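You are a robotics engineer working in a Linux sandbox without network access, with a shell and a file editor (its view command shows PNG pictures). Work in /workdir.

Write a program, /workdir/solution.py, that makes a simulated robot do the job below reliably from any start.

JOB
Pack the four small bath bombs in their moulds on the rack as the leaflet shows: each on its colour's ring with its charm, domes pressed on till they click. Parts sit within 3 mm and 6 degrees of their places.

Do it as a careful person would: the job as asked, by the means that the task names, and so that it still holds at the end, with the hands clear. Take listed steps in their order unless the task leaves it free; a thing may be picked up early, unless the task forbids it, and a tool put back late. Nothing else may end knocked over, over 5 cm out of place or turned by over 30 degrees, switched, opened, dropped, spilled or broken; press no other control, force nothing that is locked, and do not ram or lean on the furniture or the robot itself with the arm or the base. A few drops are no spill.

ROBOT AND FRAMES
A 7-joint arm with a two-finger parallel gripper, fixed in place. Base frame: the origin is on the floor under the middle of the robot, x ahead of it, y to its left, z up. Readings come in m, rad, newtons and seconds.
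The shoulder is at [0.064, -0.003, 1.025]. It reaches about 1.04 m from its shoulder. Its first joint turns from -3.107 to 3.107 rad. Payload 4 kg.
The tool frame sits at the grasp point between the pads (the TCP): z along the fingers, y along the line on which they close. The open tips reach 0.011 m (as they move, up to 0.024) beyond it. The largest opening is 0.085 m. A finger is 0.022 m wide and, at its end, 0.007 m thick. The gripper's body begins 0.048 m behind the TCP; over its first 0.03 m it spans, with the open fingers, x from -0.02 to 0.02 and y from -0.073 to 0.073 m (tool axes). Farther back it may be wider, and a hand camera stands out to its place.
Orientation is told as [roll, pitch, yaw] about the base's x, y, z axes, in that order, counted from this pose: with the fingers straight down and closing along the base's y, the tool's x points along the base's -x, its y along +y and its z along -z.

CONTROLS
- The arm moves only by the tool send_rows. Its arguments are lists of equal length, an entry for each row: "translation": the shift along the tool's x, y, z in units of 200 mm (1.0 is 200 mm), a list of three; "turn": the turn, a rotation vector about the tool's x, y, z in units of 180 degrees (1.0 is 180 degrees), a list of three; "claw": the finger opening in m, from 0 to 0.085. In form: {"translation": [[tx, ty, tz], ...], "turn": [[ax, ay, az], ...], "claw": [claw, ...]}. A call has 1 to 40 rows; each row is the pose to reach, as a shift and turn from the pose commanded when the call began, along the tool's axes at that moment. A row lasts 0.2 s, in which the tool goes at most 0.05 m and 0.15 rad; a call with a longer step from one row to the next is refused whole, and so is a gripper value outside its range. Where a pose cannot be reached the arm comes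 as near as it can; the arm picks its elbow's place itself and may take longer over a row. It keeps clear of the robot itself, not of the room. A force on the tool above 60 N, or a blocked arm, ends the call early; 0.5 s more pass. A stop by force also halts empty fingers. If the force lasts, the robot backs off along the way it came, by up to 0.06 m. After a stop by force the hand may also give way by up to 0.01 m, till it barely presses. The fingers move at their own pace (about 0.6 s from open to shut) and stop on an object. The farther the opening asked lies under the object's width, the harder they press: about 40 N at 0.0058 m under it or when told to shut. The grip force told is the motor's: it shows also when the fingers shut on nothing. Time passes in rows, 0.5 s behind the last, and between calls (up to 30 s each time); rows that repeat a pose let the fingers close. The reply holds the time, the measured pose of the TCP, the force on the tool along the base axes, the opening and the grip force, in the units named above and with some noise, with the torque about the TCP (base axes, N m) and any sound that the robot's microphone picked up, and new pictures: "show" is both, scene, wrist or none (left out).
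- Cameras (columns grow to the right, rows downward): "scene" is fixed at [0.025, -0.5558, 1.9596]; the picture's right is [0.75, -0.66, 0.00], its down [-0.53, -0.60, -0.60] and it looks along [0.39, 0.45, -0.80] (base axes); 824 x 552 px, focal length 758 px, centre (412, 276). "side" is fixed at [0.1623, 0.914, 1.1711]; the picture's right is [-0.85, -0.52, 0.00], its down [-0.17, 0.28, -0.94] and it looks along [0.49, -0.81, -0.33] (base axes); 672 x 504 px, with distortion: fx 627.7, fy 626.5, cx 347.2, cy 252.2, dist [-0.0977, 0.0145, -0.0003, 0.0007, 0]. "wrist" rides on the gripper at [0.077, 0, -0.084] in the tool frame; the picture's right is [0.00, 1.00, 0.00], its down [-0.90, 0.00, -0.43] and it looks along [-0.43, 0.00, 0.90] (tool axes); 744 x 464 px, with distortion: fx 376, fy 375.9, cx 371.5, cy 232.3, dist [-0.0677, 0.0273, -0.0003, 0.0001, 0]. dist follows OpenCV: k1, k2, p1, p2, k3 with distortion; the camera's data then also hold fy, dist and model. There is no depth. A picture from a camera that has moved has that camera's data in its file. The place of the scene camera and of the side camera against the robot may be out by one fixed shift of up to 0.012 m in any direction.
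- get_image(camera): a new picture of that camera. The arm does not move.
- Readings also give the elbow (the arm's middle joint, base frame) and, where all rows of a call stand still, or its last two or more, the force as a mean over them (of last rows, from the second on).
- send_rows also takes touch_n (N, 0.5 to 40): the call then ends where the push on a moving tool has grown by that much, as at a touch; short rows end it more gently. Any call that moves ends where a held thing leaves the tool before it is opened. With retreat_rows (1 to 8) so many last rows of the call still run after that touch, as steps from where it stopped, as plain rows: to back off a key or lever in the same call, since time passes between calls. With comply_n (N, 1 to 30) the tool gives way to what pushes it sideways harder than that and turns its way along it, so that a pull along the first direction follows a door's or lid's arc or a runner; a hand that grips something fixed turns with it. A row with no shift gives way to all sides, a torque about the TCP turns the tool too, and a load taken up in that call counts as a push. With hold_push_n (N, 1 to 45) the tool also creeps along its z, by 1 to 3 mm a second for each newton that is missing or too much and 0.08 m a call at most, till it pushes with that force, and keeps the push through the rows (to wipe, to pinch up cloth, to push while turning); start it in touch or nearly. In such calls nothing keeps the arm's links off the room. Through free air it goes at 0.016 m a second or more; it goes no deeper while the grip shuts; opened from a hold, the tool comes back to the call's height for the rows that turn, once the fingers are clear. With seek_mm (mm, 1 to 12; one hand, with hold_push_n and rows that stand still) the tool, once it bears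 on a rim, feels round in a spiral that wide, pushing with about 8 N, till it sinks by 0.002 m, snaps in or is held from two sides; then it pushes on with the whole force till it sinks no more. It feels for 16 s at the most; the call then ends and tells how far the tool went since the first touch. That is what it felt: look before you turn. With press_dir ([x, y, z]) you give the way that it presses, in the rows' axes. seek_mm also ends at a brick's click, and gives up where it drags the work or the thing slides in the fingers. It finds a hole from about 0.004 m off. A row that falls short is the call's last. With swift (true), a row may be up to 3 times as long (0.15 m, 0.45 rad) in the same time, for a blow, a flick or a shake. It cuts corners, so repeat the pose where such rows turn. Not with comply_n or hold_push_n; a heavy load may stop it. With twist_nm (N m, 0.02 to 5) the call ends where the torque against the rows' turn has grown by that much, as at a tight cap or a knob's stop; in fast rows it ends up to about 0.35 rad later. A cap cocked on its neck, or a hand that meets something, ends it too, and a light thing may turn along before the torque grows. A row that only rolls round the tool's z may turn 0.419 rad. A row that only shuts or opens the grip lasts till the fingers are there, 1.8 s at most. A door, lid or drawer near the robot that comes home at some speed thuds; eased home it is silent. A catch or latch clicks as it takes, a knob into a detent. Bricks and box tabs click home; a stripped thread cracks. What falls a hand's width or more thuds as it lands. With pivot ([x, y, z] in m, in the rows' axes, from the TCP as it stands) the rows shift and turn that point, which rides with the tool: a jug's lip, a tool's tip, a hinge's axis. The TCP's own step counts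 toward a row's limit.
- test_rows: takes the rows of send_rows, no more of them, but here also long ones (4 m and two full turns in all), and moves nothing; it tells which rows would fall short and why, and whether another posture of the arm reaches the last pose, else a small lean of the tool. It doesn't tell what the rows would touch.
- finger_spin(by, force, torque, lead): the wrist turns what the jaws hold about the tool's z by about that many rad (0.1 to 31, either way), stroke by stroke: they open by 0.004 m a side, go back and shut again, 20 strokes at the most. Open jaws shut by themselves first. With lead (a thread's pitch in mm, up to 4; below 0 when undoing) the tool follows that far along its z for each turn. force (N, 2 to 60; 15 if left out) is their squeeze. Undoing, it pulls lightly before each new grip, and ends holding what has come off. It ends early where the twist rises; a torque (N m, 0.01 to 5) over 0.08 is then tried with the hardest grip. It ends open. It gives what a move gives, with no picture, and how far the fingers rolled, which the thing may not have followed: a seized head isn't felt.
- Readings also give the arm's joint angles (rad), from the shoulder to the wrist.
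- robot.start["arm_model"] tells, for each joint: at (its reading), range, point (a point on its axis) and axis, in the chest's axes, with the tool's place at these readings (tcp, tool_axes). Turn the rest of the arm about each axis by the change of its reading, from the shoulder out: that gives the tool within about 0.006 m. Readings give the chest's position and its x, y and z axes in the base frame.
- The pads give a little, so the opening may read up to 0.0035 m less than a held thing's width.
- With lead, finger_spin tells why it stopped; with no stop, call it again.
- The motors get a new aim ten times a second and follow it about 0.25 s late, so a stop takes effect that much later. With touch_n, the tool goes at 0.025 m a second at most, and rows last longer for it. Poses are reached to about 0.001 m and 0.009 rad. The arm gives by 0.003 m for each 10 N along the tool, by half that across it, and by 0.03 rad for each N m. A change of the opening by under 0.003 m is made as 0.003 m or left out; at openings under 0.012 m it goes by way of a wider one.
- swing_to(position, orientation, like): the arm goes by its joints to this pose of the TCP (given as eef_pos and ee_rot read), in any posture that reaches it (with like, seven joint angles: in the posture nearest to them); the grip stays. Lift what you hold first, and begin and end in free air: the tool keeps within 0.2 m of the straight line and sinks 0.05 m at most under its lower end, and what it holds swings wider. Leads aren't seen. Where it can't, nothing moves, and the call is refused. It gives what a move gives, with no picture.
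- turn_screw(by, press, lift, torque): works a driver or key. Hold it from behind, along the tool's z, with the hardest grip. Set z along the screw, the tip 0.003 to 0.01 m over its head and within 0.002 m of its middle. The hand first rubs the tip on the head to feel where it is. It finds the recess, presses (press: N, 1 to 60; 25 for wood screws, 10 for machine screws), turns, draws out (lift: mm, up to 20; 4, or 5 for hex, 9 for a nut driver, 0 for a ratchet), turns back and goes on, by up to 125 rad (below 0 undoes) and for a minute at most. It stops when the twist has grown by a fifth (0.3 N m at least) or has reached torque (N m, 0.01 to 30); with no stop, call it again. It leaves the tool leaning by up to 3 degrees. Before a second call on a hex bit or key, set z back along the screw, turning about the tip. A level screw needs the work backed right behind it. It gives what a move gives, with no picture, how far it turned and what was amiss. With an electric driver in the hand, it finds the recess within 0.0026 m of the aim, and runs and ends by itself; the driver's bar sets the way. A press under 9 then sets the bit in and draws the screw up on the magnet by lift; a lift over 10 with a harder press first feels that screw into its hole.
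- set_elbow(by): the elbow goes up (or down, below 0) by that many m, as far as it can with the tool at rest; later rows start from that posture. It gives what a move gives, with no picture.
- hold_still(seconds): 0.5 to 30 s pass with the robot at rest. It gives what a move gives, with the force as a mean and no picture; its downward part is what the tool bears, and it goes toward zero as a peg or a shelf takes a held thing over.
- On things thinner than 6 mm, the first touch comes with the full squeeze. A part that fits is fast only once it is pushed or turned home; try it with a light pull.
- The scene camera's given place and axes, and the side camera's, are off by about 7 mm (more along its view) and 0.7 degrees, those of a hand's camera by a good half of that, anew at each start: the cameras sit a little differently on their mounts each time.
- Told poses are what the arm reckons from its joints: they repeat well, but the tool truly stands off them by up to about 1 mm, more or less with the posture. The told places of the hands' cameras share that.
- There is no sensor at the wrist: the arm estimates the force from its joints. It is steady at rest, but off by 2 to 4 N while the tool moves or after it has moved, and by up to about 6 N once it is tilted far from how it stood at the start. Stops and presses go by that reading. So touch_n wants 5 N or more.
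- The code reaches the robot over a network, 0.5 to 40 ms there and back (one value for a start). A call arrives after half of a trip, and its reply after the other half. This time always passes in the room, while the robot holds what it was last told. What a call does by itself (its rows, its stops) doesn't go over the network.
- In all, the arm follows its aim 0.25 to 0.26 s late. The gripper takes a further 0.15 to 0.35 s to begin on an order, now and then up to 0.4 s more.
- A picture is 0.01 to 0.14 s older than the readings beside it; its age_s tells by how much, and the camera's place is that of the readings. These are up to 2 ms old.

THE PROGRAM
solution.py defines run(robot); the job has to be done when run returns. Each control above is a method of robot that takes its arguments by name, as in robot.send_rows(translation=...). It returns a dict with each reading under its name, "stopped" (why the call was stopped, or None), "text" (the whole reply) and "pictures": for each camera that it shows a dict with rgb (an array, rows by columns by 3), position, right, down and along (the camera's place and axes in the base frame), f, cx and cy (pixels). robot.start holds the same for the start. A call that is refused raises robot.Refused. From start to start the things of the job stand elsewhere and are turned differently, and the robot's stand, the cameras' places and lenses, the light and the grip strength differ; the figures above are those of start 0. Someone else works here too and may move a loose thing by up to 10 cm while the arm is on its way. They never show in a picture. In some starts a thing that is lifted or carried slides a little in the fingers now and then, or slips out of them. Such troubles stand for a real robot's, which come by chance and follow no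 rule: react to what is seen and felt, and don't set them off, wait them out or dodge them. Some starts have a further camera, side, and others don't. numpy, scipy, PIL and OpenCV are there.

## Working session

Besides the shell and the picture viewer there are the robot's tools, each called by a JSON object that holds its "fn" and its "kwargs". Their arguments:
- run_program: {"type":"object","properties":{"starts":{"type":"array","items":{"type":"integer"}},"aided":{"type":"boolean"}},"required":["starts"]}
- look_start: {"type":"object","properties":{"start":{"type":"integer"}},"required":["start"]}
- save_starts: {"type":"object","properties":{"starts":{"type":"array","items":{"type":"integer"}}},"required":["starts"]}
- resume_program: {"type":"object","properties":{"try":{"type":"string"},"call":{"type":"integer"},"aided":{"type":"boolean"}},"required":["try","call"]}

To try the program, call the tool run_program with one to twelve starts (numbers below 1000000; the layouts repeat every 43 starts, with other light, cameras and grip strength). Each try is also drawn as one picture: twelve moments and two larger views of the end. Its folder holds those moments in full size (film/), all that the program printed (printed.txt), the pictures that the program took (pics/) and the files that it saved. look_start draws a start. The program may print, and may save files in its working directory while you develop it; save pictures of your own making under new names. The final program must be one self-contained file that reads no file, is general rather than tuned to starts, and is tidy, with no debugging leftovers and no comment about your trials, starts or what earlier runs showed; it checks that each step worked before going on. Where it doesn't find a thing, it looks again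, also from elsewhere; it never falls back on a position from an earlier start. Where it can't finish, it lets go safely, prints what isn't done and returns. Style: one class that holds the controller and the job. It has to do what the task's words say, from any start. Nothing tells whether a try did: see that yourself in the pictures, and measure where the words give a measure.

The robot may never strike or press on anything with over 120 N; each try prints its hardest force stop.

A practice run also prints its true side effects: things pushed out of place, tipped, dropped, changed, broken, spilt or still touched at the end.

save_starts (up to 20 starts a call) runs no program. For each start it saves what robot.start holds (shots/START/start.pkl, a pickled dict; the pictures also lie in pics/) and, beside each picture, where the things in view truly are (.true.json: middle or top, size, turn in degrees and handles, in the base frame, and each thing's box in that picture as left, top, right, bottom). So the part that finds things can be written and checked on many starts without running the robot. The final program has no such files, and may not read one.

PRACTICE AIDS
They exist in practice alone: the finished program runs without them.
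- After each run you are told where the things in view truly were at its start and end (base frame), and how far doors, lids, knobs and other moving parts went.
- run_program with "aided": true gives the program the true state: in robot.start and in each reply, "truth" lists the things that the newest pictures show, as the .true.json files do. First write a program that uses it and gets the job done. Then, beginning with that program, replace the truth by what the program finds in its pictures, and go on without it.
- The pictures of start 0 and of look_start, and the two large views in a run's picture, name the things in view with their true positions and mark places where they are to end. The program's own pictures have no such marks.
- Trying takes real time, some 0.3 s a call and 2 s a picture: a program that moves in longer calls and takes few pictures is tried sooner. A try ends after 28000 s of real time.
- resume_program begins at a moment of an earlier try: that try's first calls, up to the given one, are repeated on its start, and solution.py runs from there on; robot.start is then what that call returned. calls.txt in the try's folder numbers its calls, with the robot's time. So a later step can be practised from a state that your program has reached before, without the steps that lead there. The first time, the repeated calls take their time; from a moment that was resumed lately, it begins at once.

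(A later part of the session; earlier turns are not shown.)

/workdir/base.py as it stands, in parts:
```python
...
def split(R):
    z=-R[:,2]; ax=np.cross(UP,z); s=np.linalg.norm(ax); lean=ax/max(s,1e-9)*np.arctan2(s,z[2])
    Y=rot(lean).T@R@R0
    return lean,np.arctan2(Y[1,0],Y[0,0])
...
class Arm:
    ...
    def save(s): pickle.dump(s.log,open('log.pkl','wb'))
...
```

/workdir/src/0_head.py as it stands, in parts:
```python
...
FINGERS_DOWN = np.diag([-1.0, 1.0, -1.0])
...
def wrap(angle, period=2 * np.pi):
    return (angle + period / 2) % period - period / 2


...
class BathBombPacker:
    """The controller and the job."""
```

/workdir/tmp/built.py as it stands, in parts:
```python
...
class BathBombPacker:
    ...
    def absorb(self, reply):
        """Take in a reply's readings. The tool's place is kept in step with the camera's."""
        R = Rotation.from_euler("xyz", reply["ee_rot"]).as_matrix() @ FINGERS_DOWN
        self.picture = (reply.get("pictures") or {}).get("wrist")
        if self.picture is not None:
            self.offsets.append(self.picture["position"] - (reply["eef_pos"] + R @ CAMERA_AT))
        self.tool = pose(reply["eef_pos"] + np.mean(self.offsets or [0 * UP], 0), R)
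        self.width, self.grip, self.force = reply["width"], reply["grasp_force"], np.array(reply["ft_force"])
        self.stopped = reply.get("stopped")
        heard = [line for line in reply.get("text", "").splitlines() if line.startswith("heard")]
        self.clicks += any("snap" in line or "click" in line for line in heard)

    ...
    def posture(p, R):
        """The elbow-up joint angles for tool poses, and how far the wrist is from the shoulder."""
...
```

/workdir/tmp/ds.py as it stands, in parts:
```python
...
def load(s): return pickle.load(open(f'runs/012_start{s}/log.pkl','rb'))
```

{"fn": "run_program", "kwargs": {"starts": [3], "aided": true}}

```text
start 3: the program ran to its end; ended at 359 s after 121 calls; force stops 0; side effects: none; picture: runs/013_start3/film.png
truly, at the start (base frame, m): mould rack middle [0.591, 0.102, 0.749], turned -90.0 degrees; mould cup middle [0.529, -0.06, 0.758], turned -90.0 degrees; small pink bath ball middle [0.543, 0.346, 0.767], turned -91.0 degrees; red heart charm middle [0.479, 0.419, 0.756], turned -91.0 degrees; mould cup middle [0.529, -0.147, 0.758], turned -90.0 degrees; small yellow bath ball middle [0.547, 0.494, 0.767], turned -91.0 degrees; purple flower charm middle [0.477, 0.351, 0.756], turned -91.0 degrees; mould cup middle [0.53, -0.234, 0.758], turned -90.0 degrees; small green bath ball middle [0.541, 0.272, 0.767], turned -91.0 degrees; orange star charm middle [0.482, 0.487, 0.756], turned -91.0 degrees; mould cup middle [0.513, -0.318, 0.758], turned -23.0 degrees; small blue bath ball middle [0.545, 0.42, 0.767], turned -91.0 degrees; teal fish charm middle [0.475, 0.283, 0.756], turned -91.0 degrees; mould dome middle [0.615, -0.059, 0.769], turned -90.0 degrees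; mould dome middle [0.615, -0.146, 0.769], turned -90.0 degrees; mould dome middle [0.616, -0.233, 0.769], turned -90.0 degrees
truly, at the end (base frame, m): mould rack middle [0.591, 0.102, 0.749], turned -90.0 degrees; mould cup middle [0.634, 0.059, 0.765], turned 106.0 degrees; small pink bath ball middle [0.634, 0.144, 0.782], turned -76.0 degrees; red heart charm middle [0.479, 0.419, 0.756], turned -91.0 degrees; mould cup middle [0.634, 0.145, 0.765], turned 106.0 degrees; small yellow bath ball middle [0.634, 0.059, 0.782], turned -70.0 degrees; purple flower charm middle [0.477, 0.351, 0.756], turned -91.0 degrees; mould cup middle [0.548, 0.059, 0.765], turned 106.0 degrees; small green bath ball middle [0.549, 0.145, 0.782], turned -20.0 degrees; orange star charm middle [0.482, 0.487, 0.756], turned -91.0 degrees; mould cup middle [0.548, 0.144, 0.765], turned 178.0 degrees; small blue bath ball middle [0.548, 0.059, 0.782], turned -65.0 degrees; teal fish charm middle [0.475, 0.283, 0.756], turned -91.0 degrees; mould dome middle [0.615, -0.059, 0.769], turned -90.0 degrees; mould dome middle [0.615, -0.146, 0.769], turned -90.0 degrees; mould dome middle [0.616, -0.233, 0.769], turned -90.0 degrees
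 True lift 0 tc 0.0 cpu 3.1
107   325     guarded free [0.0,0.1,0.1] [-0.6  0.8 -1.5]
107   325   at grasp [0.8,0.3,-0.4] 0.4 support=0.80 sure=1.00 green ball [540.9,274.4,767.2] t0.6 | err [-0.1,2.4,0.2] t0
108   326     claw 40.5 45.6 21.0
109   330   in hand [1.7,0.2,0.2] 0.9 support=0.70 sure=1.00 green ball [548.4,146.1,806.6] t1.0 | err [0.4,1.1,-0.4] t1
110   335     guarded free [0.9,0.8,-0.3] [-0.7 -0.1 -0.8]
111   336     guarded free [-0.6,-0.2,0.0] [-0.1 -1.9 -0.7]
112   336     guarded free [-0.5,-0.1,0.1] [-0.1 -1.9 -0.7]
113   339     guarded TOUCH [1.3,0.6,3.4] [-1.1 -1.8  0.9]
113   339   set down True [1.4,0.7,0.4]
114   340     claw 55.0 54.9 0.1
116   345   home
!! REFUSED send_rows row 1 steps farther than a row can; nothing moved
eturn r
  File "solution.py", line 1130, in inspect
    shots.append(self.look(part.p, 0.18, shots, without=part))
                 ~~~~~~~~~^^^^^^^^^^^^^^^^^^^^^^^^^^^^^^^^^^^
  File "solution.py", line 868, in look
    self.travel(pose(places[k], turns[k]), show="wrist")
    ~~~~~~~~~~~^^^^^^^^^^^^^^^^^^^^^^^^^^^^^^^^^^^^^^^^^
  File "solution.py", line 1397, in travel
    r = super().travel(goal, *a, **k)
  File "solution.py", line 288, in travel
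    if not self.follow(*self.route(goal, max(self.claw, self.width)), **options):
           ~~~~~~~~~~~^^^^^^^^^^^^^^^^^^^^^^^^^^^^^^^^^^^^^^^^^^^^^^^^^^^^^^^^^^
  File "solution.py", line 241, in follow
    self.absorb(self.robot.send_rows(
                ~~~~~~~~~~~~~~~~~~~~^
        translation=((p - self.tool.p) @ self.tool.R / 0.2).tolist(),
        ^^^^^^^^^^^^^^^^^^^^^^^^^^^^^^^^^^^^^^^^^^^^^^^^^^^^^^^^^^^^^
        turn=(rotvec(self.tool.R.T @ R) / np.pi).tolist(), claw=[float(self.claw)] * len(p),
        ^^^^^^^^^^^^^^^^^^^^^^^^^^^^^^^^^^^^^^^^^^^^^^^^^^^^^^^^^^^^^^^^^^^^^^^^^^^^^^^^^^^^
        **(options if k + 40 >= len(places) else {})))
        ^^^^^^^^^^^^^^^^^^^^^^^^^^^^^^^^^^^^^^^^^^^^^
  File "solution.py", line 1357, in call
    r = getattr(s.robot, name)(**kw)
           ~~~~~~~~~~~~^^
Refused: row 1 steps farther than a row can; nothing moved

EVENTS
 22    85   in hand None None none cup [634.2,61.4,788.9] t0.2 | err [0.2,1.4,-0.1] t1
 35   116   in hand None None none cup [633.1,146.2,788.9] t0.2 | err [0.1,2.2,0.9] t0
116   345   home
packed 7 calls 122 pics 57 time 359.1
```

```bash
cd /workdir; head -150 runs/013_start3/printed.txt | cut -c1-170
```

```text
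  0     0   home
  5    12   rack True [3.4,-2.7,0.0]
  6    16   rack True [5.3,3.0,-0.0]
  7    19   rack True [0.7,-8.7,0.0]
  8    24   rack True [-7.2,-4.7,-0.0]
 10    29     guarded free [-0.3,-0.2,0.3] [-1.3  0.6 -1.8]
 11    32     guarded TOUCH [0.2,0.2,11.1] [-0.9 -0.7  0.5]
 11    32   feel True [0.2,0.2,-0.9] lean 0 [-0.9 -0.7  0.5]
 12    33 rack [590.7,103.3,757.6] -89.6 table 739.6 mount [-3.4,-0.4,11.7,-7.2,-1.1,-6.1] white [204. 200. 191.] leaflet [646.8,312.7,810.3]
 14    41 stock [560.7,-186.7,739.6] tray None
 14    41       cup [530.2,-232.5,757.3] t0.9 | err [0.2,1.5,-0.7] t0
 14    41       cup [529.1,-57.9,756.0] t1.6 | err [0.1,2.1,-2.0] t0
 14    41       cup [529.6,-145.6,756.8] t1.4 | err [0.6,1.4,-1.2] t0
 14    41       cup [513.7,-317.1,757.6] t0.4 | err [0.7,0.9,-0.4] t0
 14    41       blue ball [501.9,-273.0,764.8] t62.5 | err [-43.1,-693.0,-2.2] t0
 14    41       dome [617.2,-318.8,768.9] t0.3 | err [1.2,-85.8,-0.1] t0
 14    41       dome [614.6,-57.8,768.6] t0.5 | err [-0.4,1.2,-0.4] t0
 14    41       dome [615.7,-145.3,768.4] t0.9 | err [0.7,0.7,-0.6] t0
 14    41       dome [616.0,-231.8,769.1] t0.5 | err [0.0,1.2,0.1] t0
 16    53 stock [530.7,373.3,739.6] tray [517.9,386.0,749.6]
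 16    53       pink ball [542.6,347.9,766.6] t0.0 | err [-0.4,1.9,-0.4] t0
 16    53       yellow ball [545.8,495.8,767.0] t0.9 | err [-1.2,1.8,0.0] t0
 16    53       green ball [541.2,273.8,766.8] t1.4 | err [0.2,1.8,-0.2] t0
 16    53       blue ball [544.3,421.4,767.1] t0.5 | err [-0.7,1.4,0.1] t0
 16    53       heart [476.7,419.3,759.6] t0.0 y0 | err [-2.3,0.3,3.6] t0 y-91
 16    53       flower [476.7,351.3,747.6] t0.0 y0 | err [-0.3,0.3,-8.4] t0 y-91
 16    53       star [476.7,483.3,759.6] t0.0 y0 | err [-5.3,-3.7,3.6] t0 y-91
 16    53       fish [476.7,275.3,747.6] t0.0 y0 | err [1.7,-7.7,-8.4] t0 y-91
 16    53 BRING cup yellow
 18    68   inspect True 2 cup [528.5,-58.5,758.5] t0.4 | err [-0.5,1.5,0.5] t0 support=1.00
 18    68   plan cost 0.2 w 57.0 spare 14.0 lean 0->0 seated True lift 0 tc 0.0 cpu 0.4
 20    76     guarded free [0.6,-0.6,-0.4] [-1.9 -1.4 -0.6]
 20    76   at grasp [-0.8,0.1,1.2] 0.7 support=1.00 cup [529.2,-58.0,757.2] t0.7 | err [0.2,2.0,-0.8] t0
 21    78     claw 51.5 57.2 21.0
 22    85   in hand None None none cup [634.2,61.4,788.9] t0.2 | err [0.2,1.4,-0.1] t1
 23    86     guarded free [0.1,-0.6,-0.3] [-1.  -0.5  0.8]
 24    87     guarded free [-0.2,-0.1,-0.0] [-1.3  1.   0.4]
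 25    89     guarded free [0.7,-0.1,3.9] [-3.3 -0.4  5.9]
 25    89   set down True [0.8,-0.1,0.9]
 26    91     claw 66.0 66.4 0.1
 29    97   inspect True 2 cup [634.7,60.1,764.9] t0.8 | err [0.7,1.1,-0.1] t0 support=0.88
 29    97   misplacement cup 0.36 [1.0,-0.1,0.3] 0.8
 29    97 BRING cup pink
 31   102   inspect True 2 cup [529.3,-145.9,758.0] t0.4 | err [0.3,1.1,0.0] t0 support=0.97
 31   102   plan cost 0.1 w 57.0 spare 14.0 lean 0->0 seated True lift 0 tc 0.0 cpu 0.4
 33   108     guarded free [0.2,-0.0,-0.5] [-2.8 -2.2  0. ]
 33   108   at grasp [-0.8,0.7,1.4] 3.0 support=0.60 cup [529.5,-146.9,756.7] t2.7 | err [0.5,0.1,-1.3] t0
 34   110     claw 51.5 57.2 20.9
 35   116   in hand None None none cup [633.1,146.2,788.9] t0.2 | err [0.1,2.2,0.9] t0
 36   117     guarded free [-0.8,-0.2,-0.6] [ 0.2 -0.2 -1.5]
 37   118     guarded free [-0.2,0.5,0.8] [-0.5 -0.1 -2.6]
 38   119     guarded free [0.0,0.5,-0.4] [-0.8 -1.4 -1.8]
 39   122     guarded TOUCH [0.1,-0.0,4.5] [ 0.6 -1.9 -0.4]
 39   122   set down True [0.2,-0.1,1.5]
 40   123     claw 66.0 66.4 0.0
 43   132   inspect True 2 cup [633.4,146.3,764.3] t2.2 | err [-0.6,1.3,-0.7] t0 support=0.77
 43   132   misplacement cup 0.37 [0.2,-0.1,-0.3] 2.2
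 43   132 BRING cup blue
 45   139   inspect True 2 cup [529.7,-232.4,758.0] t0.3 | err [-0.3,1.6,0.0] t0 support=0.99
 45   139   plan cost 0.1 w 57.0 spare 14.0 lean 0->0 seated True lift 0 tc 0.0 cpu 0.4
 47   146     guarded free [0.7,0.3,0.2] [ 0.6 -0.4 -0.5]
 47   146   at grasp [-0.4,0.0,0.8] 0.9 support=1.00 cup [530.1,-232.3,757.2] t0.7 | err [0.1,1.7,-0.8] t0
 48   147     claw 51.5 56.4 21.2
 49   154   in hand [0.1,0.3,0.0] 1.8 support=0.60 cup [547.7,59.6,789.8] t1.9 | err [0.7,1.6,-0.2] t0
 50   155     guarded free [-0.1,-0.4,-0.1] [-1.5 -1.5  0.8]
 51   158     guarded free [0.5,0.6,2.9] [-3.  -1.1  6.4]
 51   158   set down True [0.5,0.6,-0.1]
 52   160     claw 66.0 65.7 0.0
 55   166   inspect True 2 cup [547.9,60.3,764.5] t0.6 | err [-0.1,1.3,-0.5] t0 support=0.97
 55   166   misplacement cup 0.12 [0.1,0.4,-0.1] 0.6
 55   166 BRING cup green
 57   173   inspect True 2 cup [513.6,-317.4,757.8] t0.6 | err [0.6,0.6,-0.2] t0 support=1.00
 57   173   plan cost 0.1 w 57.0 spare 14.0 lean 1->0 seated True lift 0 tc 0.0 cpu 0.3
 59   178     guarded free [0.2,0.3,-0.5] [-0.7  0.1  1.4]
 59   178   at grasp [-0.9,0.3,1.3] 1.9 support=0.67 cup [513.3,-318.3,756.5] t1.7 | err [0.3,-0.3,-1.5] t0
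 60   180     claw 51.5 56.0 17.4
 61   186   in hand [0.3,0.1,0.0] 1.2 support=0.69 cup [546.5,145.7,787.4] t1.3 | err [-0.5,1.7,-0.6] t1
 62   187     guarded free [-0.3,0.3,-0.1] [ 0.1 -0.3 -0.4]
 63   190     guarded TOUCH [0.7,-0.7,3.3] [-2.5 -0.6  0. ]
 63   190   set down True [0.6,-0.7,0.3]
 64   192     claw 66.0 66.4 0.1
 67   198   inspect True 2 cup [548.0,145.6,764.9] t0.5 | err [0.0,1.6,-0.1] t0 support=0.99
 67   198   misplacement cup 0.31 [0.7,-0.5,0.3] 0.5
 67   198 BRING ball yellow
 69   204   inspect True 2 yellow ball [546.2,495.7,766.8] t0.8 | err [-0.8,1.7,-0.2] t0 support=0.96 sure=1.00
 69   204   plan cost 3.2 w 46.0 spare 14.0 lean 1->0 seated True lift 0 tc 0.0 cpu 2.0
 71   212     guarded free [0.1,0.1,-0.5] [-1.8  0.3  0.7]
 71   212   at grasp [0.1,0.2,0.0] 0.2 support=0.72 sure=1.00 yellow ball [546.1,495.5,766.8] t0.6 | err [-0.9,1.5,-0.2] t0
 72   214     claw 40.5 45.2 16.7
 73   219   in hand [0.6,0.4,0.2] 1.8 support=0.77 sure=1.00 yellow ball [633.4,60.7,805.9] t1.7 | err [0.4,1.7,-0.1] t1
 74   221     guarded free [0.2,0.3,-0.1] [ 1.6 -0.4 -2. ]
 75   224     guarded TOUCH [0.2,0.0,3.9] [-2.3  0.5 -0.7]
 75   224   set down True [0.2,-0.1,0.9]
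 76   225     claw 55.0 55.3 0.1
 79   232   inspect True 2 yellow ball [633.9,60.2,781.4] t2.7 | err [-0.1,1.2,-0.6] t0 support=0.78 sure=1.00
 79   232   misplacement yellow ball 0.45 [0.1,-0.3,-0.2] 2.7
 79   232 BRING ball pink
 81   240   inspect True 2 pink ball [542.8,348.2,766.1] t2.0 | err [-0.2,2.2,-0.9] t0 support=0.74 sure=1.00
 81   240   plan cost 2.3 w 46.0 spare 14.0 lean 2->0 seated True lift 0 tc 0.0 cpu 2.3
 83   249     guarded free [1.0,0.6,0.4] [-0.8 -0.6  0.9]
 83   249   at grasp [0.6,0.4,-0.4] 0.9 support=0.76 sure=1.00 pink ball [542.3,347.8,766.5] t1.1 | err [-0.7,1.8,-0.5] t0
 84   250     claw 40.5 45.2 18.1
 85   254   in hand [0.5,0.5,-0.9] 1.0 support=0.78 sure=1.00 pink ball [632.9,146.3,807.4] t1.2 | err [-0.1,1.3,-0.6] t2
 86   256     guarded free [0.4,0.2,0.2] [-0.8 -0.1 -0.5]
 87   258     guarded free [0.2,-0.6,3.4] [-2.4 -1.4  4.8]
 87   258   set down True [0.3,-0.5,0.3]
 88   260     claw 55.0 55.3 0.1
 91   269   rack True [0.6,-0.5,0.0]
 91   269   inspect True 2 pink ball [633.4,145.9,781.3] t2.9 | err [-0.6,1.9,-0.7] t0 support=0.68 sure=1.00
 91   269   misplacement pink ball 0.49 [-0.4,-0.3,-0.3] 2.9
 91   269 BRING ball blue
 93   277   inspect True 2 blue ball [544.5,421.6,766.3] t0.2 | err [-0.5,1.6,-0.7] t0 support=0.96 sure=1.00
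 93   277   plan cost 2.6 w 46.0 spare 14.0 lean 0->0 seated True lift 0 tc 0.0 cpu 2.4
 95   285     guarded free [-0.7,-0.1,-0.1] [-1.5  0.3 -0.3]
 95   285   at grasp [0.3,-0.0,-0.5] 1.1 support=0.74 sure=1.00 blue ball [544.8,421.6,766.8] t0.9 | err [-0.2,1.6,-0.2] t0
 96   287     claw 40.5 44.9 17.9
 97   292   in hand [0.3,0.2,-0.6] 1.0 support=0.81 sure=1.00 blue ball [548.5,58.9,807.4] t1.0 | err [-0.5,0.9,0.4] t0
 98   297     guarded free [0.2,0.1,0.3] [-1.1 -1.2  0.3]
 99   299     guarded free [0.6,0.4,3.5] [-3.5 -0.3  6. ]
 99   299   set down True [0.6,0.3,0.5]
100   302     claw 55.0 55.3 0.1
103   309   inspect True 2 blue ball [548.7,60.1,781.8] t0.9 | err [0.7,1.1,-0.2] t0 support=0.67 sure=1.00
103   309   misplacement blue ball 0.32 [0.9,0.2,0.2] 0.9
103   309 BRING ball green
105   314   inspect True 2 green ball [541.2,273.6,766.8] t0.3 | err [0.2,1.6,-0.2] t0 support=0.84 sure=1.00
105   314   plan cost 3.2 w 46.0 spare 14.0 lean 0->0 seated True lift 0 tc 0.0 cpu 3.1
107   325     guarded free [0.0,0.1,0.1] [-0.6  0.8 -1.5]
107   325   at grasp [0.8,0.3,-0.4] 0.4 support=0.80 sure=1.00 green ball [540.9,274.4,767.2] t0.6 | err [-0.1,2.4,0.2] t0
108   326     claw 40.5 45.6 21.0
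109   330   in hand [1.7,0.2,0.2] 0.9 support=0.70 sure=1.00 green ball [548.4,146.1,806.6] t1.0 | err [0.4,1.1,-0.4] t1
110   335     guarded free [0.9,0.8,-0.3] [-0.7 -0.1 -0.8]
111   336     guarded free [-0.6,-0.2,0.0] [-0.1 -1.9 -0.7]
112   336     guarded free [-0.5,-0.1,0.1] [-0.1 -1.9 -0.7]
113   339     guarded TOUCH [1.3,0.6,3.4] [-1.1 -1.8  0.9]
113   339   set down True [1.4,0.7,0.4]
114   340     claw 55.0 54.9 0.1
116   345   home
!! REFUSED send_rows row 1 steps farther than a row can; nothing moved
eturn r
  File "solution.py", line 1130, in inspect
    shots.append(self.look(part.p, 0.18, shots, without=part))
                 ~~~~~~~~~^^^^^^^^^^^^^^^^^^^^^^^^^^^^^^^^^^^
  File "solution.py", line 868, in look
    self.travel(pose(places[k], turns[k]), show="wrist")
    ~~~~~~~~~~~^^^^^^^^^^^^^^^^^^^^^^^^^^^^^^^^^^^^^^^^^
  File "solution.py", line 1397, in travel
    r = super().travel(goal, *a, **k)
  File "solution.py", line 288, in travel
    if not self.follow(*self.route(goal, max(self.claw, self.width)), **options):
           ~~~~~~~~~~~^^^^^^^^^^^^^^^^^^^^^^^^^^^^^^^^^^^^^^^^^^^^^^^^^^^^^^^^^^
```

```bash
cd /workdir; cat > tmp/rp.py <<'E'
# replay helpers
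from tmp.off import *
from PIL import Image
def getlog(run): return pickle.load(open(f'runs/{run}/log.pkl','rb'))
def reply(run,L,k):
    r=dict(L[k][2]); r['pictures']={c:dict(v,rgb=np.array(Image.open(f'runs/{run}/pics/{k:03d}_{c}.png').convert('RGB'))) for c,v in r['pictures'].items() if c=='wrist'}
    return r
class Stop(Exception): pass
class Replay:
    class Refused(Exception): pass
    def __init__(s,run,until=10**9): s.run=run; s.L=getlog(run); s.k=0; s.until=until; s.start=reply(run,s.L,0)
    def __getattr__(s,name):
        def call(**kw):
            s.k+=1
            if s.k>s.until or s.k>=len(s.L): raise Stop()
            assert s.L[s.k][0]==name,(s.k,name)
            if 'refused' in s.L[s.k][2]: raise s.Refused(s.L[s.k][2]['refused'])
            return reply(s.run,s.L,s.k)
        return call
E
python - <<'E'
from tmp.rp import *
L=getlog('013_start3')
for k in range(114,121):
    n,kw,r=L[k]; R=Rotation.from_euler('xyz',r['ee_rot']).as_matrix()@FINGERS_DOWN
    print(k,n,len(kw.get('claw',[])),r['eef_pos'],r['ee_rot'],r['joint angles'],BathBombPacker.posture(np.array(r['eef_pos']),R)[0].round(2))
    print('   ',[l for l in r['text'].split('\n') if l.split(':')[0] not in r])
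mx=0
for k,(n,kw,r) in enumerate(L[:116]):
    R=Rotation.from_euler('xyz',r['ee_rot']).as_matrix()@FINGERS_DOWN
    d=wrap(np.array(r['joint angles'])-BathBombPacker.posture(np.array(r['eef_pos']),R)[0])
    if abs(d).max()>.25: print(k,r['joint angles'],d.round(2))
E
```

```text
114 send_rows 3 [0.5511, 0.1456, 0.8024] [0.021, 0.003, 0.382] [-0.033, 0.831, -0.52, 1.573, 0.471, 0.871, 2.869] [ 0.28  0.76  0.    1.59 -0.03  0.8  -3.02]
    []
115 send_rows 8 [0.5513, 0.1444, 0.8583] [0.021, 0.003, 0.382] [-0.061, 0.75, -0.571, 1.524, 0.428, 0.998, 2.902] [ 0.27  0.67  0.    1.54 -0.03  0.94 -3.02]
    []
116 send_rows 13 [0.564, 0.1721, 0.8574] [-0.024, 0.391, 0.978] [0.03, 1.382, -1.557, 1.025, 1.393, 2.049, 3.061] [ 0.45  0.94  0.    1.05  0.21  1.48 -2.67]
    []
117 send_rows 5 [0.5617, 0.1722, 0.8774] [-0.035, 0.386, 0.972] [0.031, 1.335, -1.534, 1.026, 1.351, 2.049, 3.058] [ 0.46  0.91  0.    1.05  0.22  1.5  -2.67]
    []
118 send_rows 8 [0.5426, 0.1727, 0.94] [-0.04, 0.384, 0.961] [0.033, 1.18, -1.443, 1.028, 1.178, 2.053, 3.06] [ 0.47  0.81  0.    1.05  0.21  1.61 -2.67]
    []
119 swing_to 0 [0.5002, -0.0002, 1.1004] [0.004, 0.26, -0.438] [-0.084, 0.492, -0.026, 1.066, -0.087, 1.822, 2.751] [-0.07  0.49 -0.    1.07 -0.1   1.82  2.76]
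    []
120 send_rows 40 [0.5509, 0.1369, 1.1013] [0.321, 0.119, 2.131] [0.496, 0.761, 0.405, 0.63, -0.052, 2.051, -1.21] [ 0.37  0.75  0.    0.62  0.19  2.06 -1.34]
    []
0 [-0.372, 0.358, -1.014, 1.47, 0.302, 1.48, 2.503] [-0.71  0.15 -1.01 -0.02  0.3   0.04 -0.3 ]
1 [-0.37, 0.351, -1.016, 1.428, 0.297, 1.525, 2.512] [-0.71  0.15 -1.02 -0.02  0.3   0.04 -0.29]
2 [-0.37, 0.351, -1.016, 1.428, 0.297, 1.525, 2.51] [-0.71  0.14 -1.02 -0.02  0.3   0.04 -0.29]
6 [0.244, 0.932, 0.279, 0.895, -0.227, 1.344, 1.545] [ 0.1   0.    0.28  0.01 -0.23  0.01  0.12]
7 [0.955, 0.384, 0.613, 1.881, -0.26, 0.742, 0.3] [ 0.45  0.03  0.61  0.02 -0.36  0.02  0.34]
8 [0.503, 1.007, 0.902, 0.934, -0.724, 1.471, -1.126] [ 0.32  0.1   0.9   0.02 -0.73  0.14  0.36]
9 [0.658, 0.93, 0.876, 1.494, -0.77, 1.087, -0.922] [ 0.47  0.14  0.88  0.02 -0.77  0.2   0.58]
10 [0.651, 0.953, 0.855, 1.508, -0.789, 1.051, -0.908] [ 0.46  0.14  0.86  0.02 -0.79  0.21  0.59]
11 [0.644, 0.972, 0.84, 1.513, -0.801, 1.026, -0.901] [ 0.45  0.14  0.84  0.02 -0.8   0.21  0.6 ]
12 [0.654, 0.925, 0.862, 1.497, -0.761, 1.077, -0.927] [ 0.46  0.14  0.86  0.02 -0.76  0.2   0.57]
13 [0.094, 1.04, 1.211, 0.782, -0.787, 1.845, -2.206] [ 0.34  0.16  1.21  0.03 -0.89  0.16  0.42]
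14 [0.463, 0.691, 1.353, 1.848, -0.885, 1.075, -1.695] [ 0.84  0.32  1.35  0.03 -0.88  0.33  0.81]
15 [1.782, 0.822, 1.222, 1.62, -0.401, 0.86, -1.182] [ 0.67  0.27  1.22  0.03 -1.06 -0.09  0.87]
16 [0.826, 0.864, 0.71, 1.093, -0.534, 1.354, -0.194] [ 0.31  0.07  0.71  0.02 -0.53  0.09  0.32]
17 [0.792, 0.817, 1.077, 1.85, -0.684, 0.862, -0.75] [ 0.66  0.23  1.08  0.03 -1.    0.14  0.92]
18 [0.026, 0.962, 1.061, 2.238, -1.527, 1.372, -2.566] [ 0.7   0.28  1.06  0.03 -0.21  0.79  0.13]
19 [0.531, 0.929, 1.127, 1.759, -0.935, 1.098, -1.709] [ 0.65  0.27  1.13  0.03 -0.95  0.35  0.81]
20 [0.497, 0.988, 1.07, 1.785, -1.021, 1.031, -1.63] [ 0.62  0.25  1.07  0.02 -1.02  0.39  0.86]
21 [0.497, 0.988, 1.07, 1.787, -1.021, 1.031, -1.63] [ 0.62  0.26  1.07  0.03 -1.02  0.39  0.86]
22 [0.276, 0.878, 0.321, 1.325, -0.284, 0.986, 0.892] [ 0.17  0.01  0.32  0.01 -0.29  0.02  0.21]
23 [0.271, 0.895, 0.316, 1.333, -0.288, 0.96, 0.897] [ 0.16  0.01  0.32  0.01 -0.3   0.02  0.21]
24 [0.265, 0.897, 0.311, 1.328, -0.291, 0.97, 0.901] [ 0.16  0.01  0.31  0.01 -0.29  0.03  0.21]
25 [0.262, 0.909, 0.302, 1.34, -0.291, 0.935, 0.911] [ 0.16  0.01  0.3   0.01 -0.3   0.03  0.21]
26 [0.262, 0.909, 0.302, 1.342, -0.291, 0.934, 0.911] [ 0.16  0.01  0.3   0.01 -0.3   0.02  0.21]
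27 [0.265, 0.859, 0.309, 1.319, -0.272, 1.004, 0.897] [ 0.16  0.01  0.31  0.01 -0.28  0.02  0.2 ]
29 [-0.002, 0.756, 0.26, 1.555, -0.473, 0.747, 1.035] [ 0.15  0.01  0.26  0.01 -0.26  0.05  0.21]
35 [0.686, 1.049, 0.948, 1.286, -0.846, 1.211, -1.536] [ 0.44  0.16  0.95  0.03 -0.85  0.22  0.55]
36 [0.684, 1.065, 0.935, 1.295, -0.857, 1.189, -1.531] [ 0.43  0.16  0.94  0.02 -0.86  0.23  0.55]
37 [0.677, 1.059, 0.93, 1.295, -0.862, 1.19, -1.524] [ 0.43  0.15  0.93  0.02 -0.85  0.23  0.55]
38 [0.684, 1.066, 0.935, 1.292, -0.857, 1.19, -1.532] [ 0.43  0.16  0.94  0.02 -0.86  0.23  0.55]
39 [0.681, 1.075, 0.923, 1.302, -0.866, 1.164, -1.524] [ 0.43  0.15  0.92  0.02 -0.87  0.23  0.56]
40 [0.681, 1.077, 0.923, 1.302, -0.866, 1.164, -1.524] [ 0.43  0.16  0.92  0.02 -0.87  0.23  0.56]
41 [0.686, 1.023, 0.946, 1.278, -0.822, 1.227, -1.552] [ 0.43  0.15  0.95  0.03 -0.83  0.21  0.53]
42 [1.122, 1.025, 1.023, 1.477, -0.476, 0.963, -1.206] [ 0.52  0.21  1.02  0.03 -1.   -0.01  0.77]
43 [0.49, 1.173, 0.972, 0.801, -0.871, 1.466, -1.948] [ 0.29  0.11  0.97  0.02 -0.87  0.16  0.35]
44 [0.293, 1.169, 1.168, 1.253, -0.604, 1.356, -1.639] [ 0.49  0.25  1.17  0.03 -0.98  0.09  0.68]
45 [0.712, 1.004, 1.11, 1.911, -0.642, 0.604, -1.279] [ 0.67  0.29  1.11  0.03 -1.51 -0.1   1.36]
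46 [0.101, 0.986, 1.075, 1.56, -0.93, 1.175, -1.792] [ 0.57  0.23  1.08  0.03 -0.92  0.32  0.7 ]
47 [0.099, 1.054, 1.056, 1.581, -0.997, 1.124, -1.768] [ 0.56  0.24  1.06  0.03 -0.99  0.35  0.75]
48 [0.099, 1.054, 1.056, 1.583, -0.998, 1.124, -1.766] [ 0.56  0.24  1.06  0.03 -0.99  0.36  0.75]
49 [0.309, 0.716, 0.302, 1.679, -0.279, 0.791, 0.559] [ 0.19  0.01  0.3   0.01 -0.28  0.03  0.24]
50 [0.291, 0.721, 0.279, 1.724, -0.297, 0.707, 0.588] [ 0.18  0.01  0.28  0.01 -0.29  0.03  0.25]
51 [0.288, 0.744, 0.269, 1.73, -0.304, 0.679, 0.592] [ 0.17  0.01  0.27  0.01 -0.29  0.03  0.26]
52 [0.288, 0.744, 0.269, 1.73, -0.304, 0.681, 0.592] [ 0.17  0.01  0.27  0.01 -0.29  0.03  0.26]
53 [0.3, 0.681, 0.29, 1.709, -0.276, 0.761, 0.567] [ 0.18  0.01  0.29  0.01 -0.27  0.02  0.23]
61 [0.805, 0.901, 0.901, 1.621, -0.789, 1.028, -1.478] [ 0.51  0.16  0.9   0.02 -0.8   0.22  0.65]
62 [0.817, 0.908, 0.892, 1.658, -0.815, 0.967, -1.466] [ 0.51  0.16  0.89  0.02 -0.84  0.23  0.69]
63 [0.806, 0.93, 0.878, 1.651, -0.822, 0.956, -1.464] [ 0.5   0.15  0.88  0.02 -0.86  0.22  0.69]
64 [0.808, 0.93, 0.878, 1.651, -0.822, 0.956, -1.464] [ 0.51  0.15  0.88  0.02 -0.86  0.22  0.69]
65 [0.829, 0.871, 0.918, 1.628, -0.763, 1.026, -1.504] [ 0.52  0.16  0.92  0.02 -0.8   0.21  0.65]
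66 [0.977, 0.939, 0.949, 1.41, -0.56, 1.189, -1.59] [ 0.48  0.16  0.95  0.02 -0.77  0.1   0.59]
67 [1.246, 0.799, 0.997, 1.876, -0.653, 0.738, -1.562] [ 0.63  0.19  1.    0.03 -1.05  0.08  0.96]
68 [1.422, 1.182, 0.946, 0.929, -0.421, 1.155, -1.674] [ 0.32  0.12  0.95  0.03 -0.94 -0.02  0.47]
69 [1.075, 0.845, 0.546, 1.513, -0.637, 0.738, -0.803] [ 0.31  0.05  0.55  0.02 -0.63  0.1   0.48]
70 [0.944, 1.147, 0.588, 0.641, -0.543, 1.435, -1.124] [ 0.15  0.03  0.59  0.02 -0.54  0.06  0.19]
71 [0.951, 1.203, 0.567, 0.703, -0.55, 1.321, -1.105] [ 0.16  0.03  0.57  0.01 -0.54  0.06  0.21]
72 [0.955, 1.203, 0.569, 0.703, -0.546, 1.321, -1.11] [ 0.16  0.03  0.57  0.02 -0.55  0.06  0.21]
73 [0.258, 0.848, 0.302, 1.312, -0.265, 1.025, 0.88] [ 0.16  0.01  0.3   0.01 -0.26  0.02  0.19]
74 [0.391, 0.881, 0.532, 1.37, -0.478, 0.99, 0.093] [ 0.28  0.04  0.53  0.01 -0.49  0.07  0.35]
75 [0.386, 0.897, 0.524, 1.379, -0.483, 0.967, 0.099] [ 0.28  0.04  0.52  0.02 -0.5   0.07  0.36]
76 [0.386, 0.897, 0.524, 1.379, -0.483, 0.967, 0.099] [ 0.28  0.04  0.52  0.02 -0.5   0.07  0.36]
77 [0.394, 0.82, 0.546, 1.33, -0.436, 1.082, 0.063] [ 0.28  0.04  0.55  0.02 -0.45  0.06  0.32]
78 [0.592, 0.637, 0.613, 1.742, -0.438, 0.696, -0.056] [ 0.4   0.05  0.61  0.02 -0.58  0.05  0.51]
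79 [0.405, 0.733, 0.653, 1.581, -0.501, 1.002, -0.126] [ 0.39  0.07  0.65  0.02 -0.51  0.09  0.42]
80 [1.025, 0.672, 0.49, 1.684, -0.347, 0.679, -0.145] [ 0.31  0.03  0.49  0.01 -0.5   0.03  0.42]
81 [1.454, 0.916, 0.963, 1.731, -0.735, 0.789, -1.573] [ 0.57  0.19  0.96  0.02 -1.11  0.13  0.93]
82 [1.038, 1.025, 0.991, 1.222, -0.864, 1.326, -2.059] [ 0.44  0.16  0.99  0.02 -0.82  0.24  0.51]
83 [1.028, 1.094, 0.942, 1.264, -0.909, 1.225, -2.03] [ 0.42  0.16  0.94  0.02 -0.86  0.25  0.53]
84 [1.033, 1.089, 0.941, 1.278, -0.913, 1.211, -2.021] [ 0.43  0.16  0.94  0.02 -0.87  0.26  0.54]
85 [0.709, 1.066, 1.045, 1.248, -0.897, 1.311, -2.046] [ 0.46  0.19  1.04  0.03 -0.9   0.26  0.56]
86 [0.66, 1.045, 0.922, 1.237, -0.819, 1.253, -1.447] [ 0.41  0.14  0.92  0.02 -0.81  0.21  0.5 ]
87 [0.656, 1.054, 0.908, 1.26, -0.833, 1.218, -1.431] [ 0.41  0.14  0.91  0.02 -0.82  0.21  0.51]
88 [0.656, 1.056, 0.908, 1.258, -0.831, 1.22, -1.433] [ 0.41  0.14  0.91  0.02 -0.81  0.21  0.51]
89 [0.656, 0.986, 0.932, 1.208, -0.775, 1.314, -1.473] [ 0.41  0.14  0.93  0.02 -0.76  0.19  0.47]
90 [1.1, 1.035, 1.026, 1.365, -0.456, 1.052, -1.236] [ 0.49  0.2   1.03  0.02 -0.96 -0.01  0.69]
91 [0.48, 1.155, 0.97, 0.771, -0.859, 1.501, -1.957] [ 0.28  0.1   0.97  0.02 -0.86  0.16  0.34]
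92 [1.381, 1.201, 1.04, 0.932, -0.52, 1.269, -1.803] [ 0.35  0.15  1.04  0.02 -0.99  0.02  0.49]
93 [0.929, 0.777, 0.489, 1.55, -0.55, 0.737, -0.211] [ 0.29  0.04  0.49  0.01 -0.53  0.08  0.41]
94 [0.909, 1.0, 0.492, 0.967, -0.424, 1.26, -0.316] [ 0.19  0.03  0.49  0.01 -0.43  0.05  0.23]
95 [0.916, 1.063, 0.489, 1.025, -0.461, 1.15, -0.288] [ 0.2   0.03  0.49  0.01 -0.47  0.06  0.26]
96 [0.916, 1.063, 0.489, 1.026, -0.461, 1.148, -0.288] [ 0.2   0.03  0.49  0.01 -0.47  0.06  0.26]
97 [0.703, 0.89, 1.026, 1.669, -0.841, 1.094, -1.595] [ 0.58  0.21  1.03  0.03 -0.84  0.27  0.7 ]
98 [0.286, 0.702, 0.284, 1.684, -0.286, 0.785, 0.777] [ 0.18  0.01  0.28  0.01 -0.26  0.02  0.23]
99 [0.284, 0.723, 0.278, 1.693, -0.288, 0.754, 0.78] [ 0.17  0.01  0.28  0.01 -0.27  0.02  0.23]
100 [0.284, 0.723, 0.276, 1.693, -0.288, 0.756, 0.78] [ 0.17  0.01  0.28  0.01 -0.27  0.03  0.23]
101 [0.298, 0.634, 0.298, 1.653, -0.246, 0.88, 0.745] [ 0.19  0.01  0.3   0.01 -0.23  0.02  0.2 ]
109 [0.443, 0.712, 0.255, 1.599, -0.218, 0.859, 0.867] [ 0.15  0.01  0.25  0.01 -0.22  0.02  0.18]
110 [-0.019, 0.803, -0.497, 1.567, 0.429, 0.887, 2.901] [-0.3   0.07 -0.5  -0.01  0.46  0.06 -0.37]
111 [-0.033, 0.813, -0.527, 1.562, 0.459, 0.906, 2.876] [-0.31  0.08 -0.53 -0.01  0.48  0.07 -0.38]
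112 [-0.033, 0.812, -0.525, 1.562, 0.459, 0.906, 2.876] [-0.31  0.07 -0.52 -0.01  0.48  0.06 -0.38]
113 [-0.033, 0.831, -0.52, 1.573, 0.471, 0.871, 2.869] [-0.31  0.08 -0.52 -0.01  0.5   0.07 -0.4 ]
114 [-0.033, 0.831, -0.52, 1.573, 0.471, 0.871, 2.869] [-0.31  0.08 -0.52 -0.01  0.5   0.07 -0.4 ]
115 [-0.061, 0.75, -0.571, 1.524, 0.428, 0.998, 2.902] [-0.33  0.08 -0.57 -0.02  0.45  0.06 -0.36]
```

```bash
cd /workdir; python - <<'E'
from PIL import Image
import numpy as np
ims=[np.array(Image.open(f'runs/013_start3/pics/{k:03d}_wrist.png').convert('RGB')) for k in (22,33,78,79,90,109)]
Image.fromarray(np.vstack([np.hstack(ims[i:i+2]) for i in (0,2,4)])).save('tmp/a.png')
E
```

```text
Traceback (most recent call last):
  File "<stdin>", line 3, in <module>
FileNotFoundError: [Errno 2] No such file or directory: 'runs/013_start3/pics/022_wrist.png'
```

View /workdir/tmp/a.png

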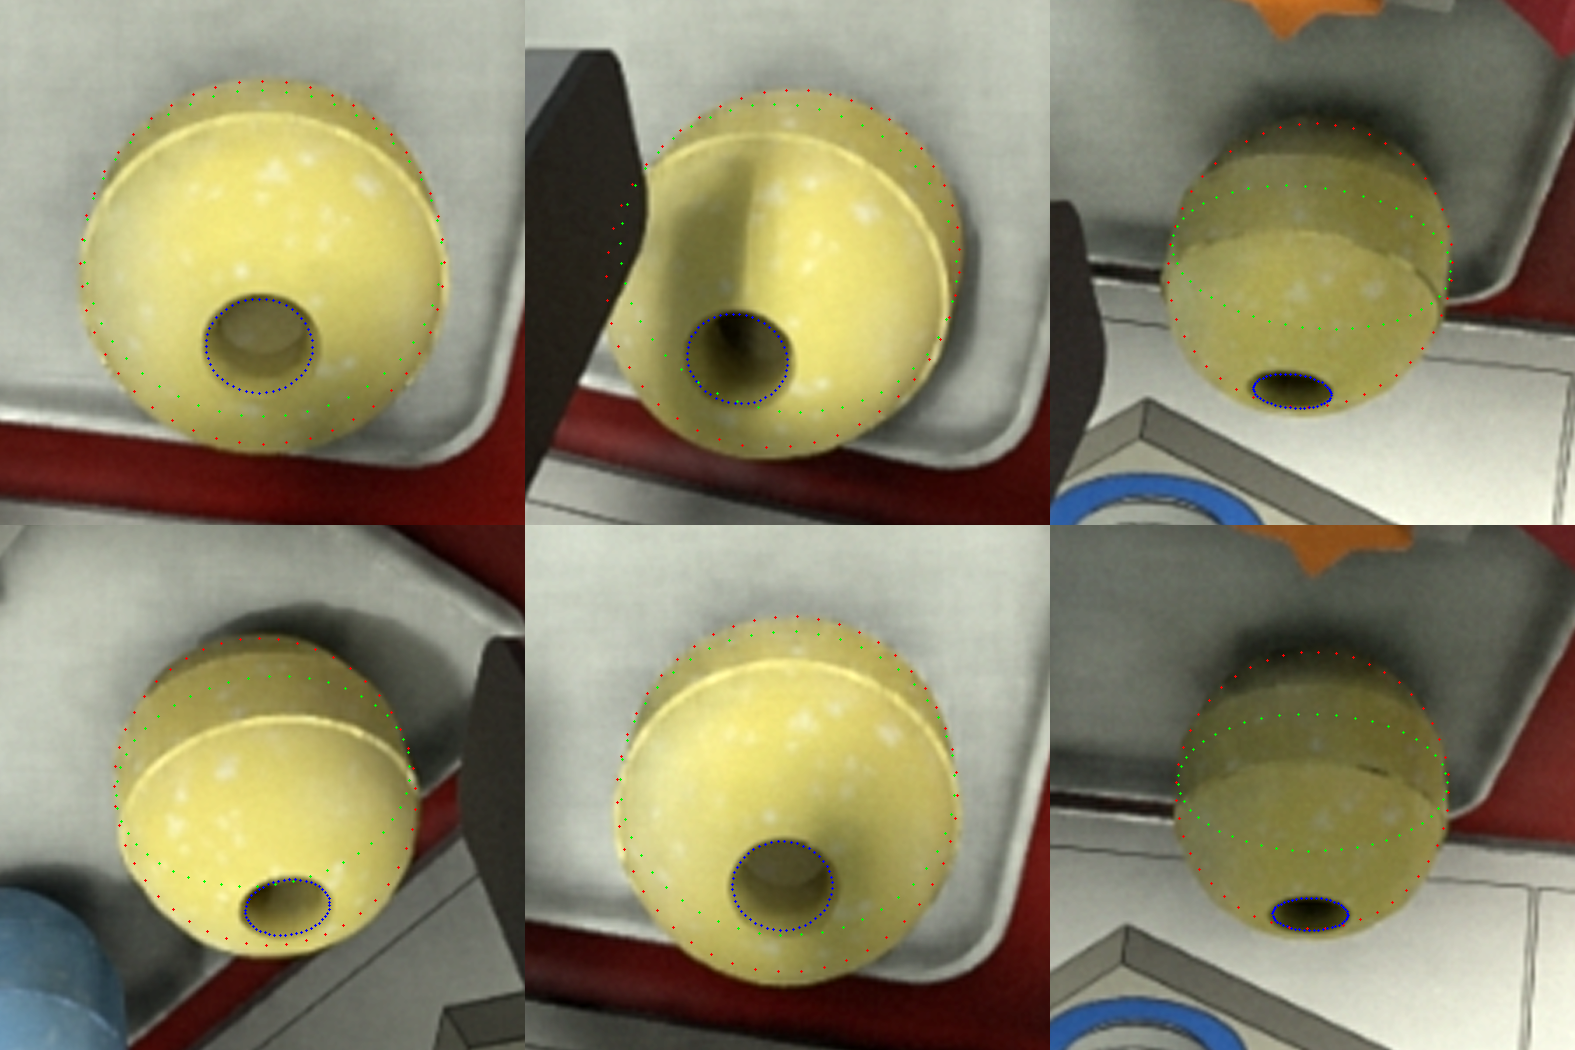

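```bash
cd /workdir; ls runs/013_start3/pics | grep wrist.png | tr '\n' ' '; python - <<'E'
from tmp.rp import *
L=getlog('013_start3'); print([k for k,(n,kw,r) in enumerate(L) if r.get('pictures')])
E
head -5 runs/013_start3/calls.txt
```

```text
000_wrist.png 005_wrist.png 006_wrist.png 008_wrist.png 009_wrist.png 011_wrist.png 018_wrist.png 019_wrist.png 021_wrist.png 023_wrist.png 024_wrist.png 026_wrist.png 030_wrist.png 032_wrist.png 040_wrist.png 041_wrist.png 043_wrist.png 044_wrist.png 047_wrist.png 050_wrist.png 059_wrist.png 060_wrist.png 062_wrist.png 063_wrist.png 066_wrist.png 068_wrist.png 074_wrist.png 076_wrist.png 077_wrist.png 078_wrist.png 081_wrist.png 083_wrist.png 089_wrist.png 090_wrist.png 092_wrist.png 093_wrist.png 096_wrist.png 098_wrist.png 104_wrist.png 105_wrist.png 106_wrist.png 108_wrist.png 110_wrist.png 113_wrist.png 118_wrist.png 120_wrist.png 121_wrist.png 122_wrist.png 125_wrist.png 127_wrist.png 133_wrist.png 134_wrist.png 135_wrist.png 136_wrist.png 139_wrist.png 141_wrist.png 149_wrist.png [0, 4, 5, 6, 7, 8, 13, 14, 15, 16, 17, 18, 20, 22, 28, 29, 30, 31, 33, 35, 42, 43, 44, 45, 47, 49, 54, 55, 56, 57, 59, 61, 66, 67, 68, 69, 71, 73, 78, 79, 80, 81, 83, 85, 90, 91, 92, 93, 95, 97, 102, 103, 104, 105, 107, 109, 116]
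1 1.0 s send_rows
2 1.9 s send_rows
3 5.1 s swing_to
4 7.1 s send_rows
5 12.0 s send_rows
```

```bash
cd /workdir; python - <<'E'
p='tmp/rp.py'; s=open(p).read()
s=s.replace('''    r=dict(L[k][2]); r['pictures']={c:dict(v,rgb=np.array(Image.open(f'runs/{run}/pics/{k:03d}_{c}.png').convert('RGB'))) for c,v in r['pictures'].items() if c=='wrist'}
''','''    r=dict(L[k][2]); r['pictures']={c:dict(v,rgb=pic(run,L,k)) for c,v in r['pictures'].items() if c=='wrist'}
''')
s=s.replace('def reply(','''def pic(run,L,k):
    import glob
    F=sorted(glob.glob(f'runs/{run}/pics/*_wrist.png'),key=lambda f:int(f.split('/')[-1].split('_')[0]))
    return np.array(Image.open(F[sum('wrist' in (r.get('pictures') or {}) for _,_,r in L[:k])]).convert('RGB'))
def sheet(run,ks,out='tmp/a.png',cols=2,k=1):
    L=getlog(run); ims=[pic(run,L,i) for i in ks]; ims+=[ims[0]*0]*(-len(ims)%cols)
    im=np.vstack([np.hstack(ims[i:i+cols]) for i in range(0,len(ims),cols)])
    Image.fromarray(cv2.resize(im,None,fx=k,fy=k,interpolation=cv2.INTER_AREA)).save(out)
def reply(''')
open(p,'w').write(s)
E
python -c "
from tmp.rp import *
sheet('013_start3',(22,33,78,79,90,109))"
```

```text
(no output)
```

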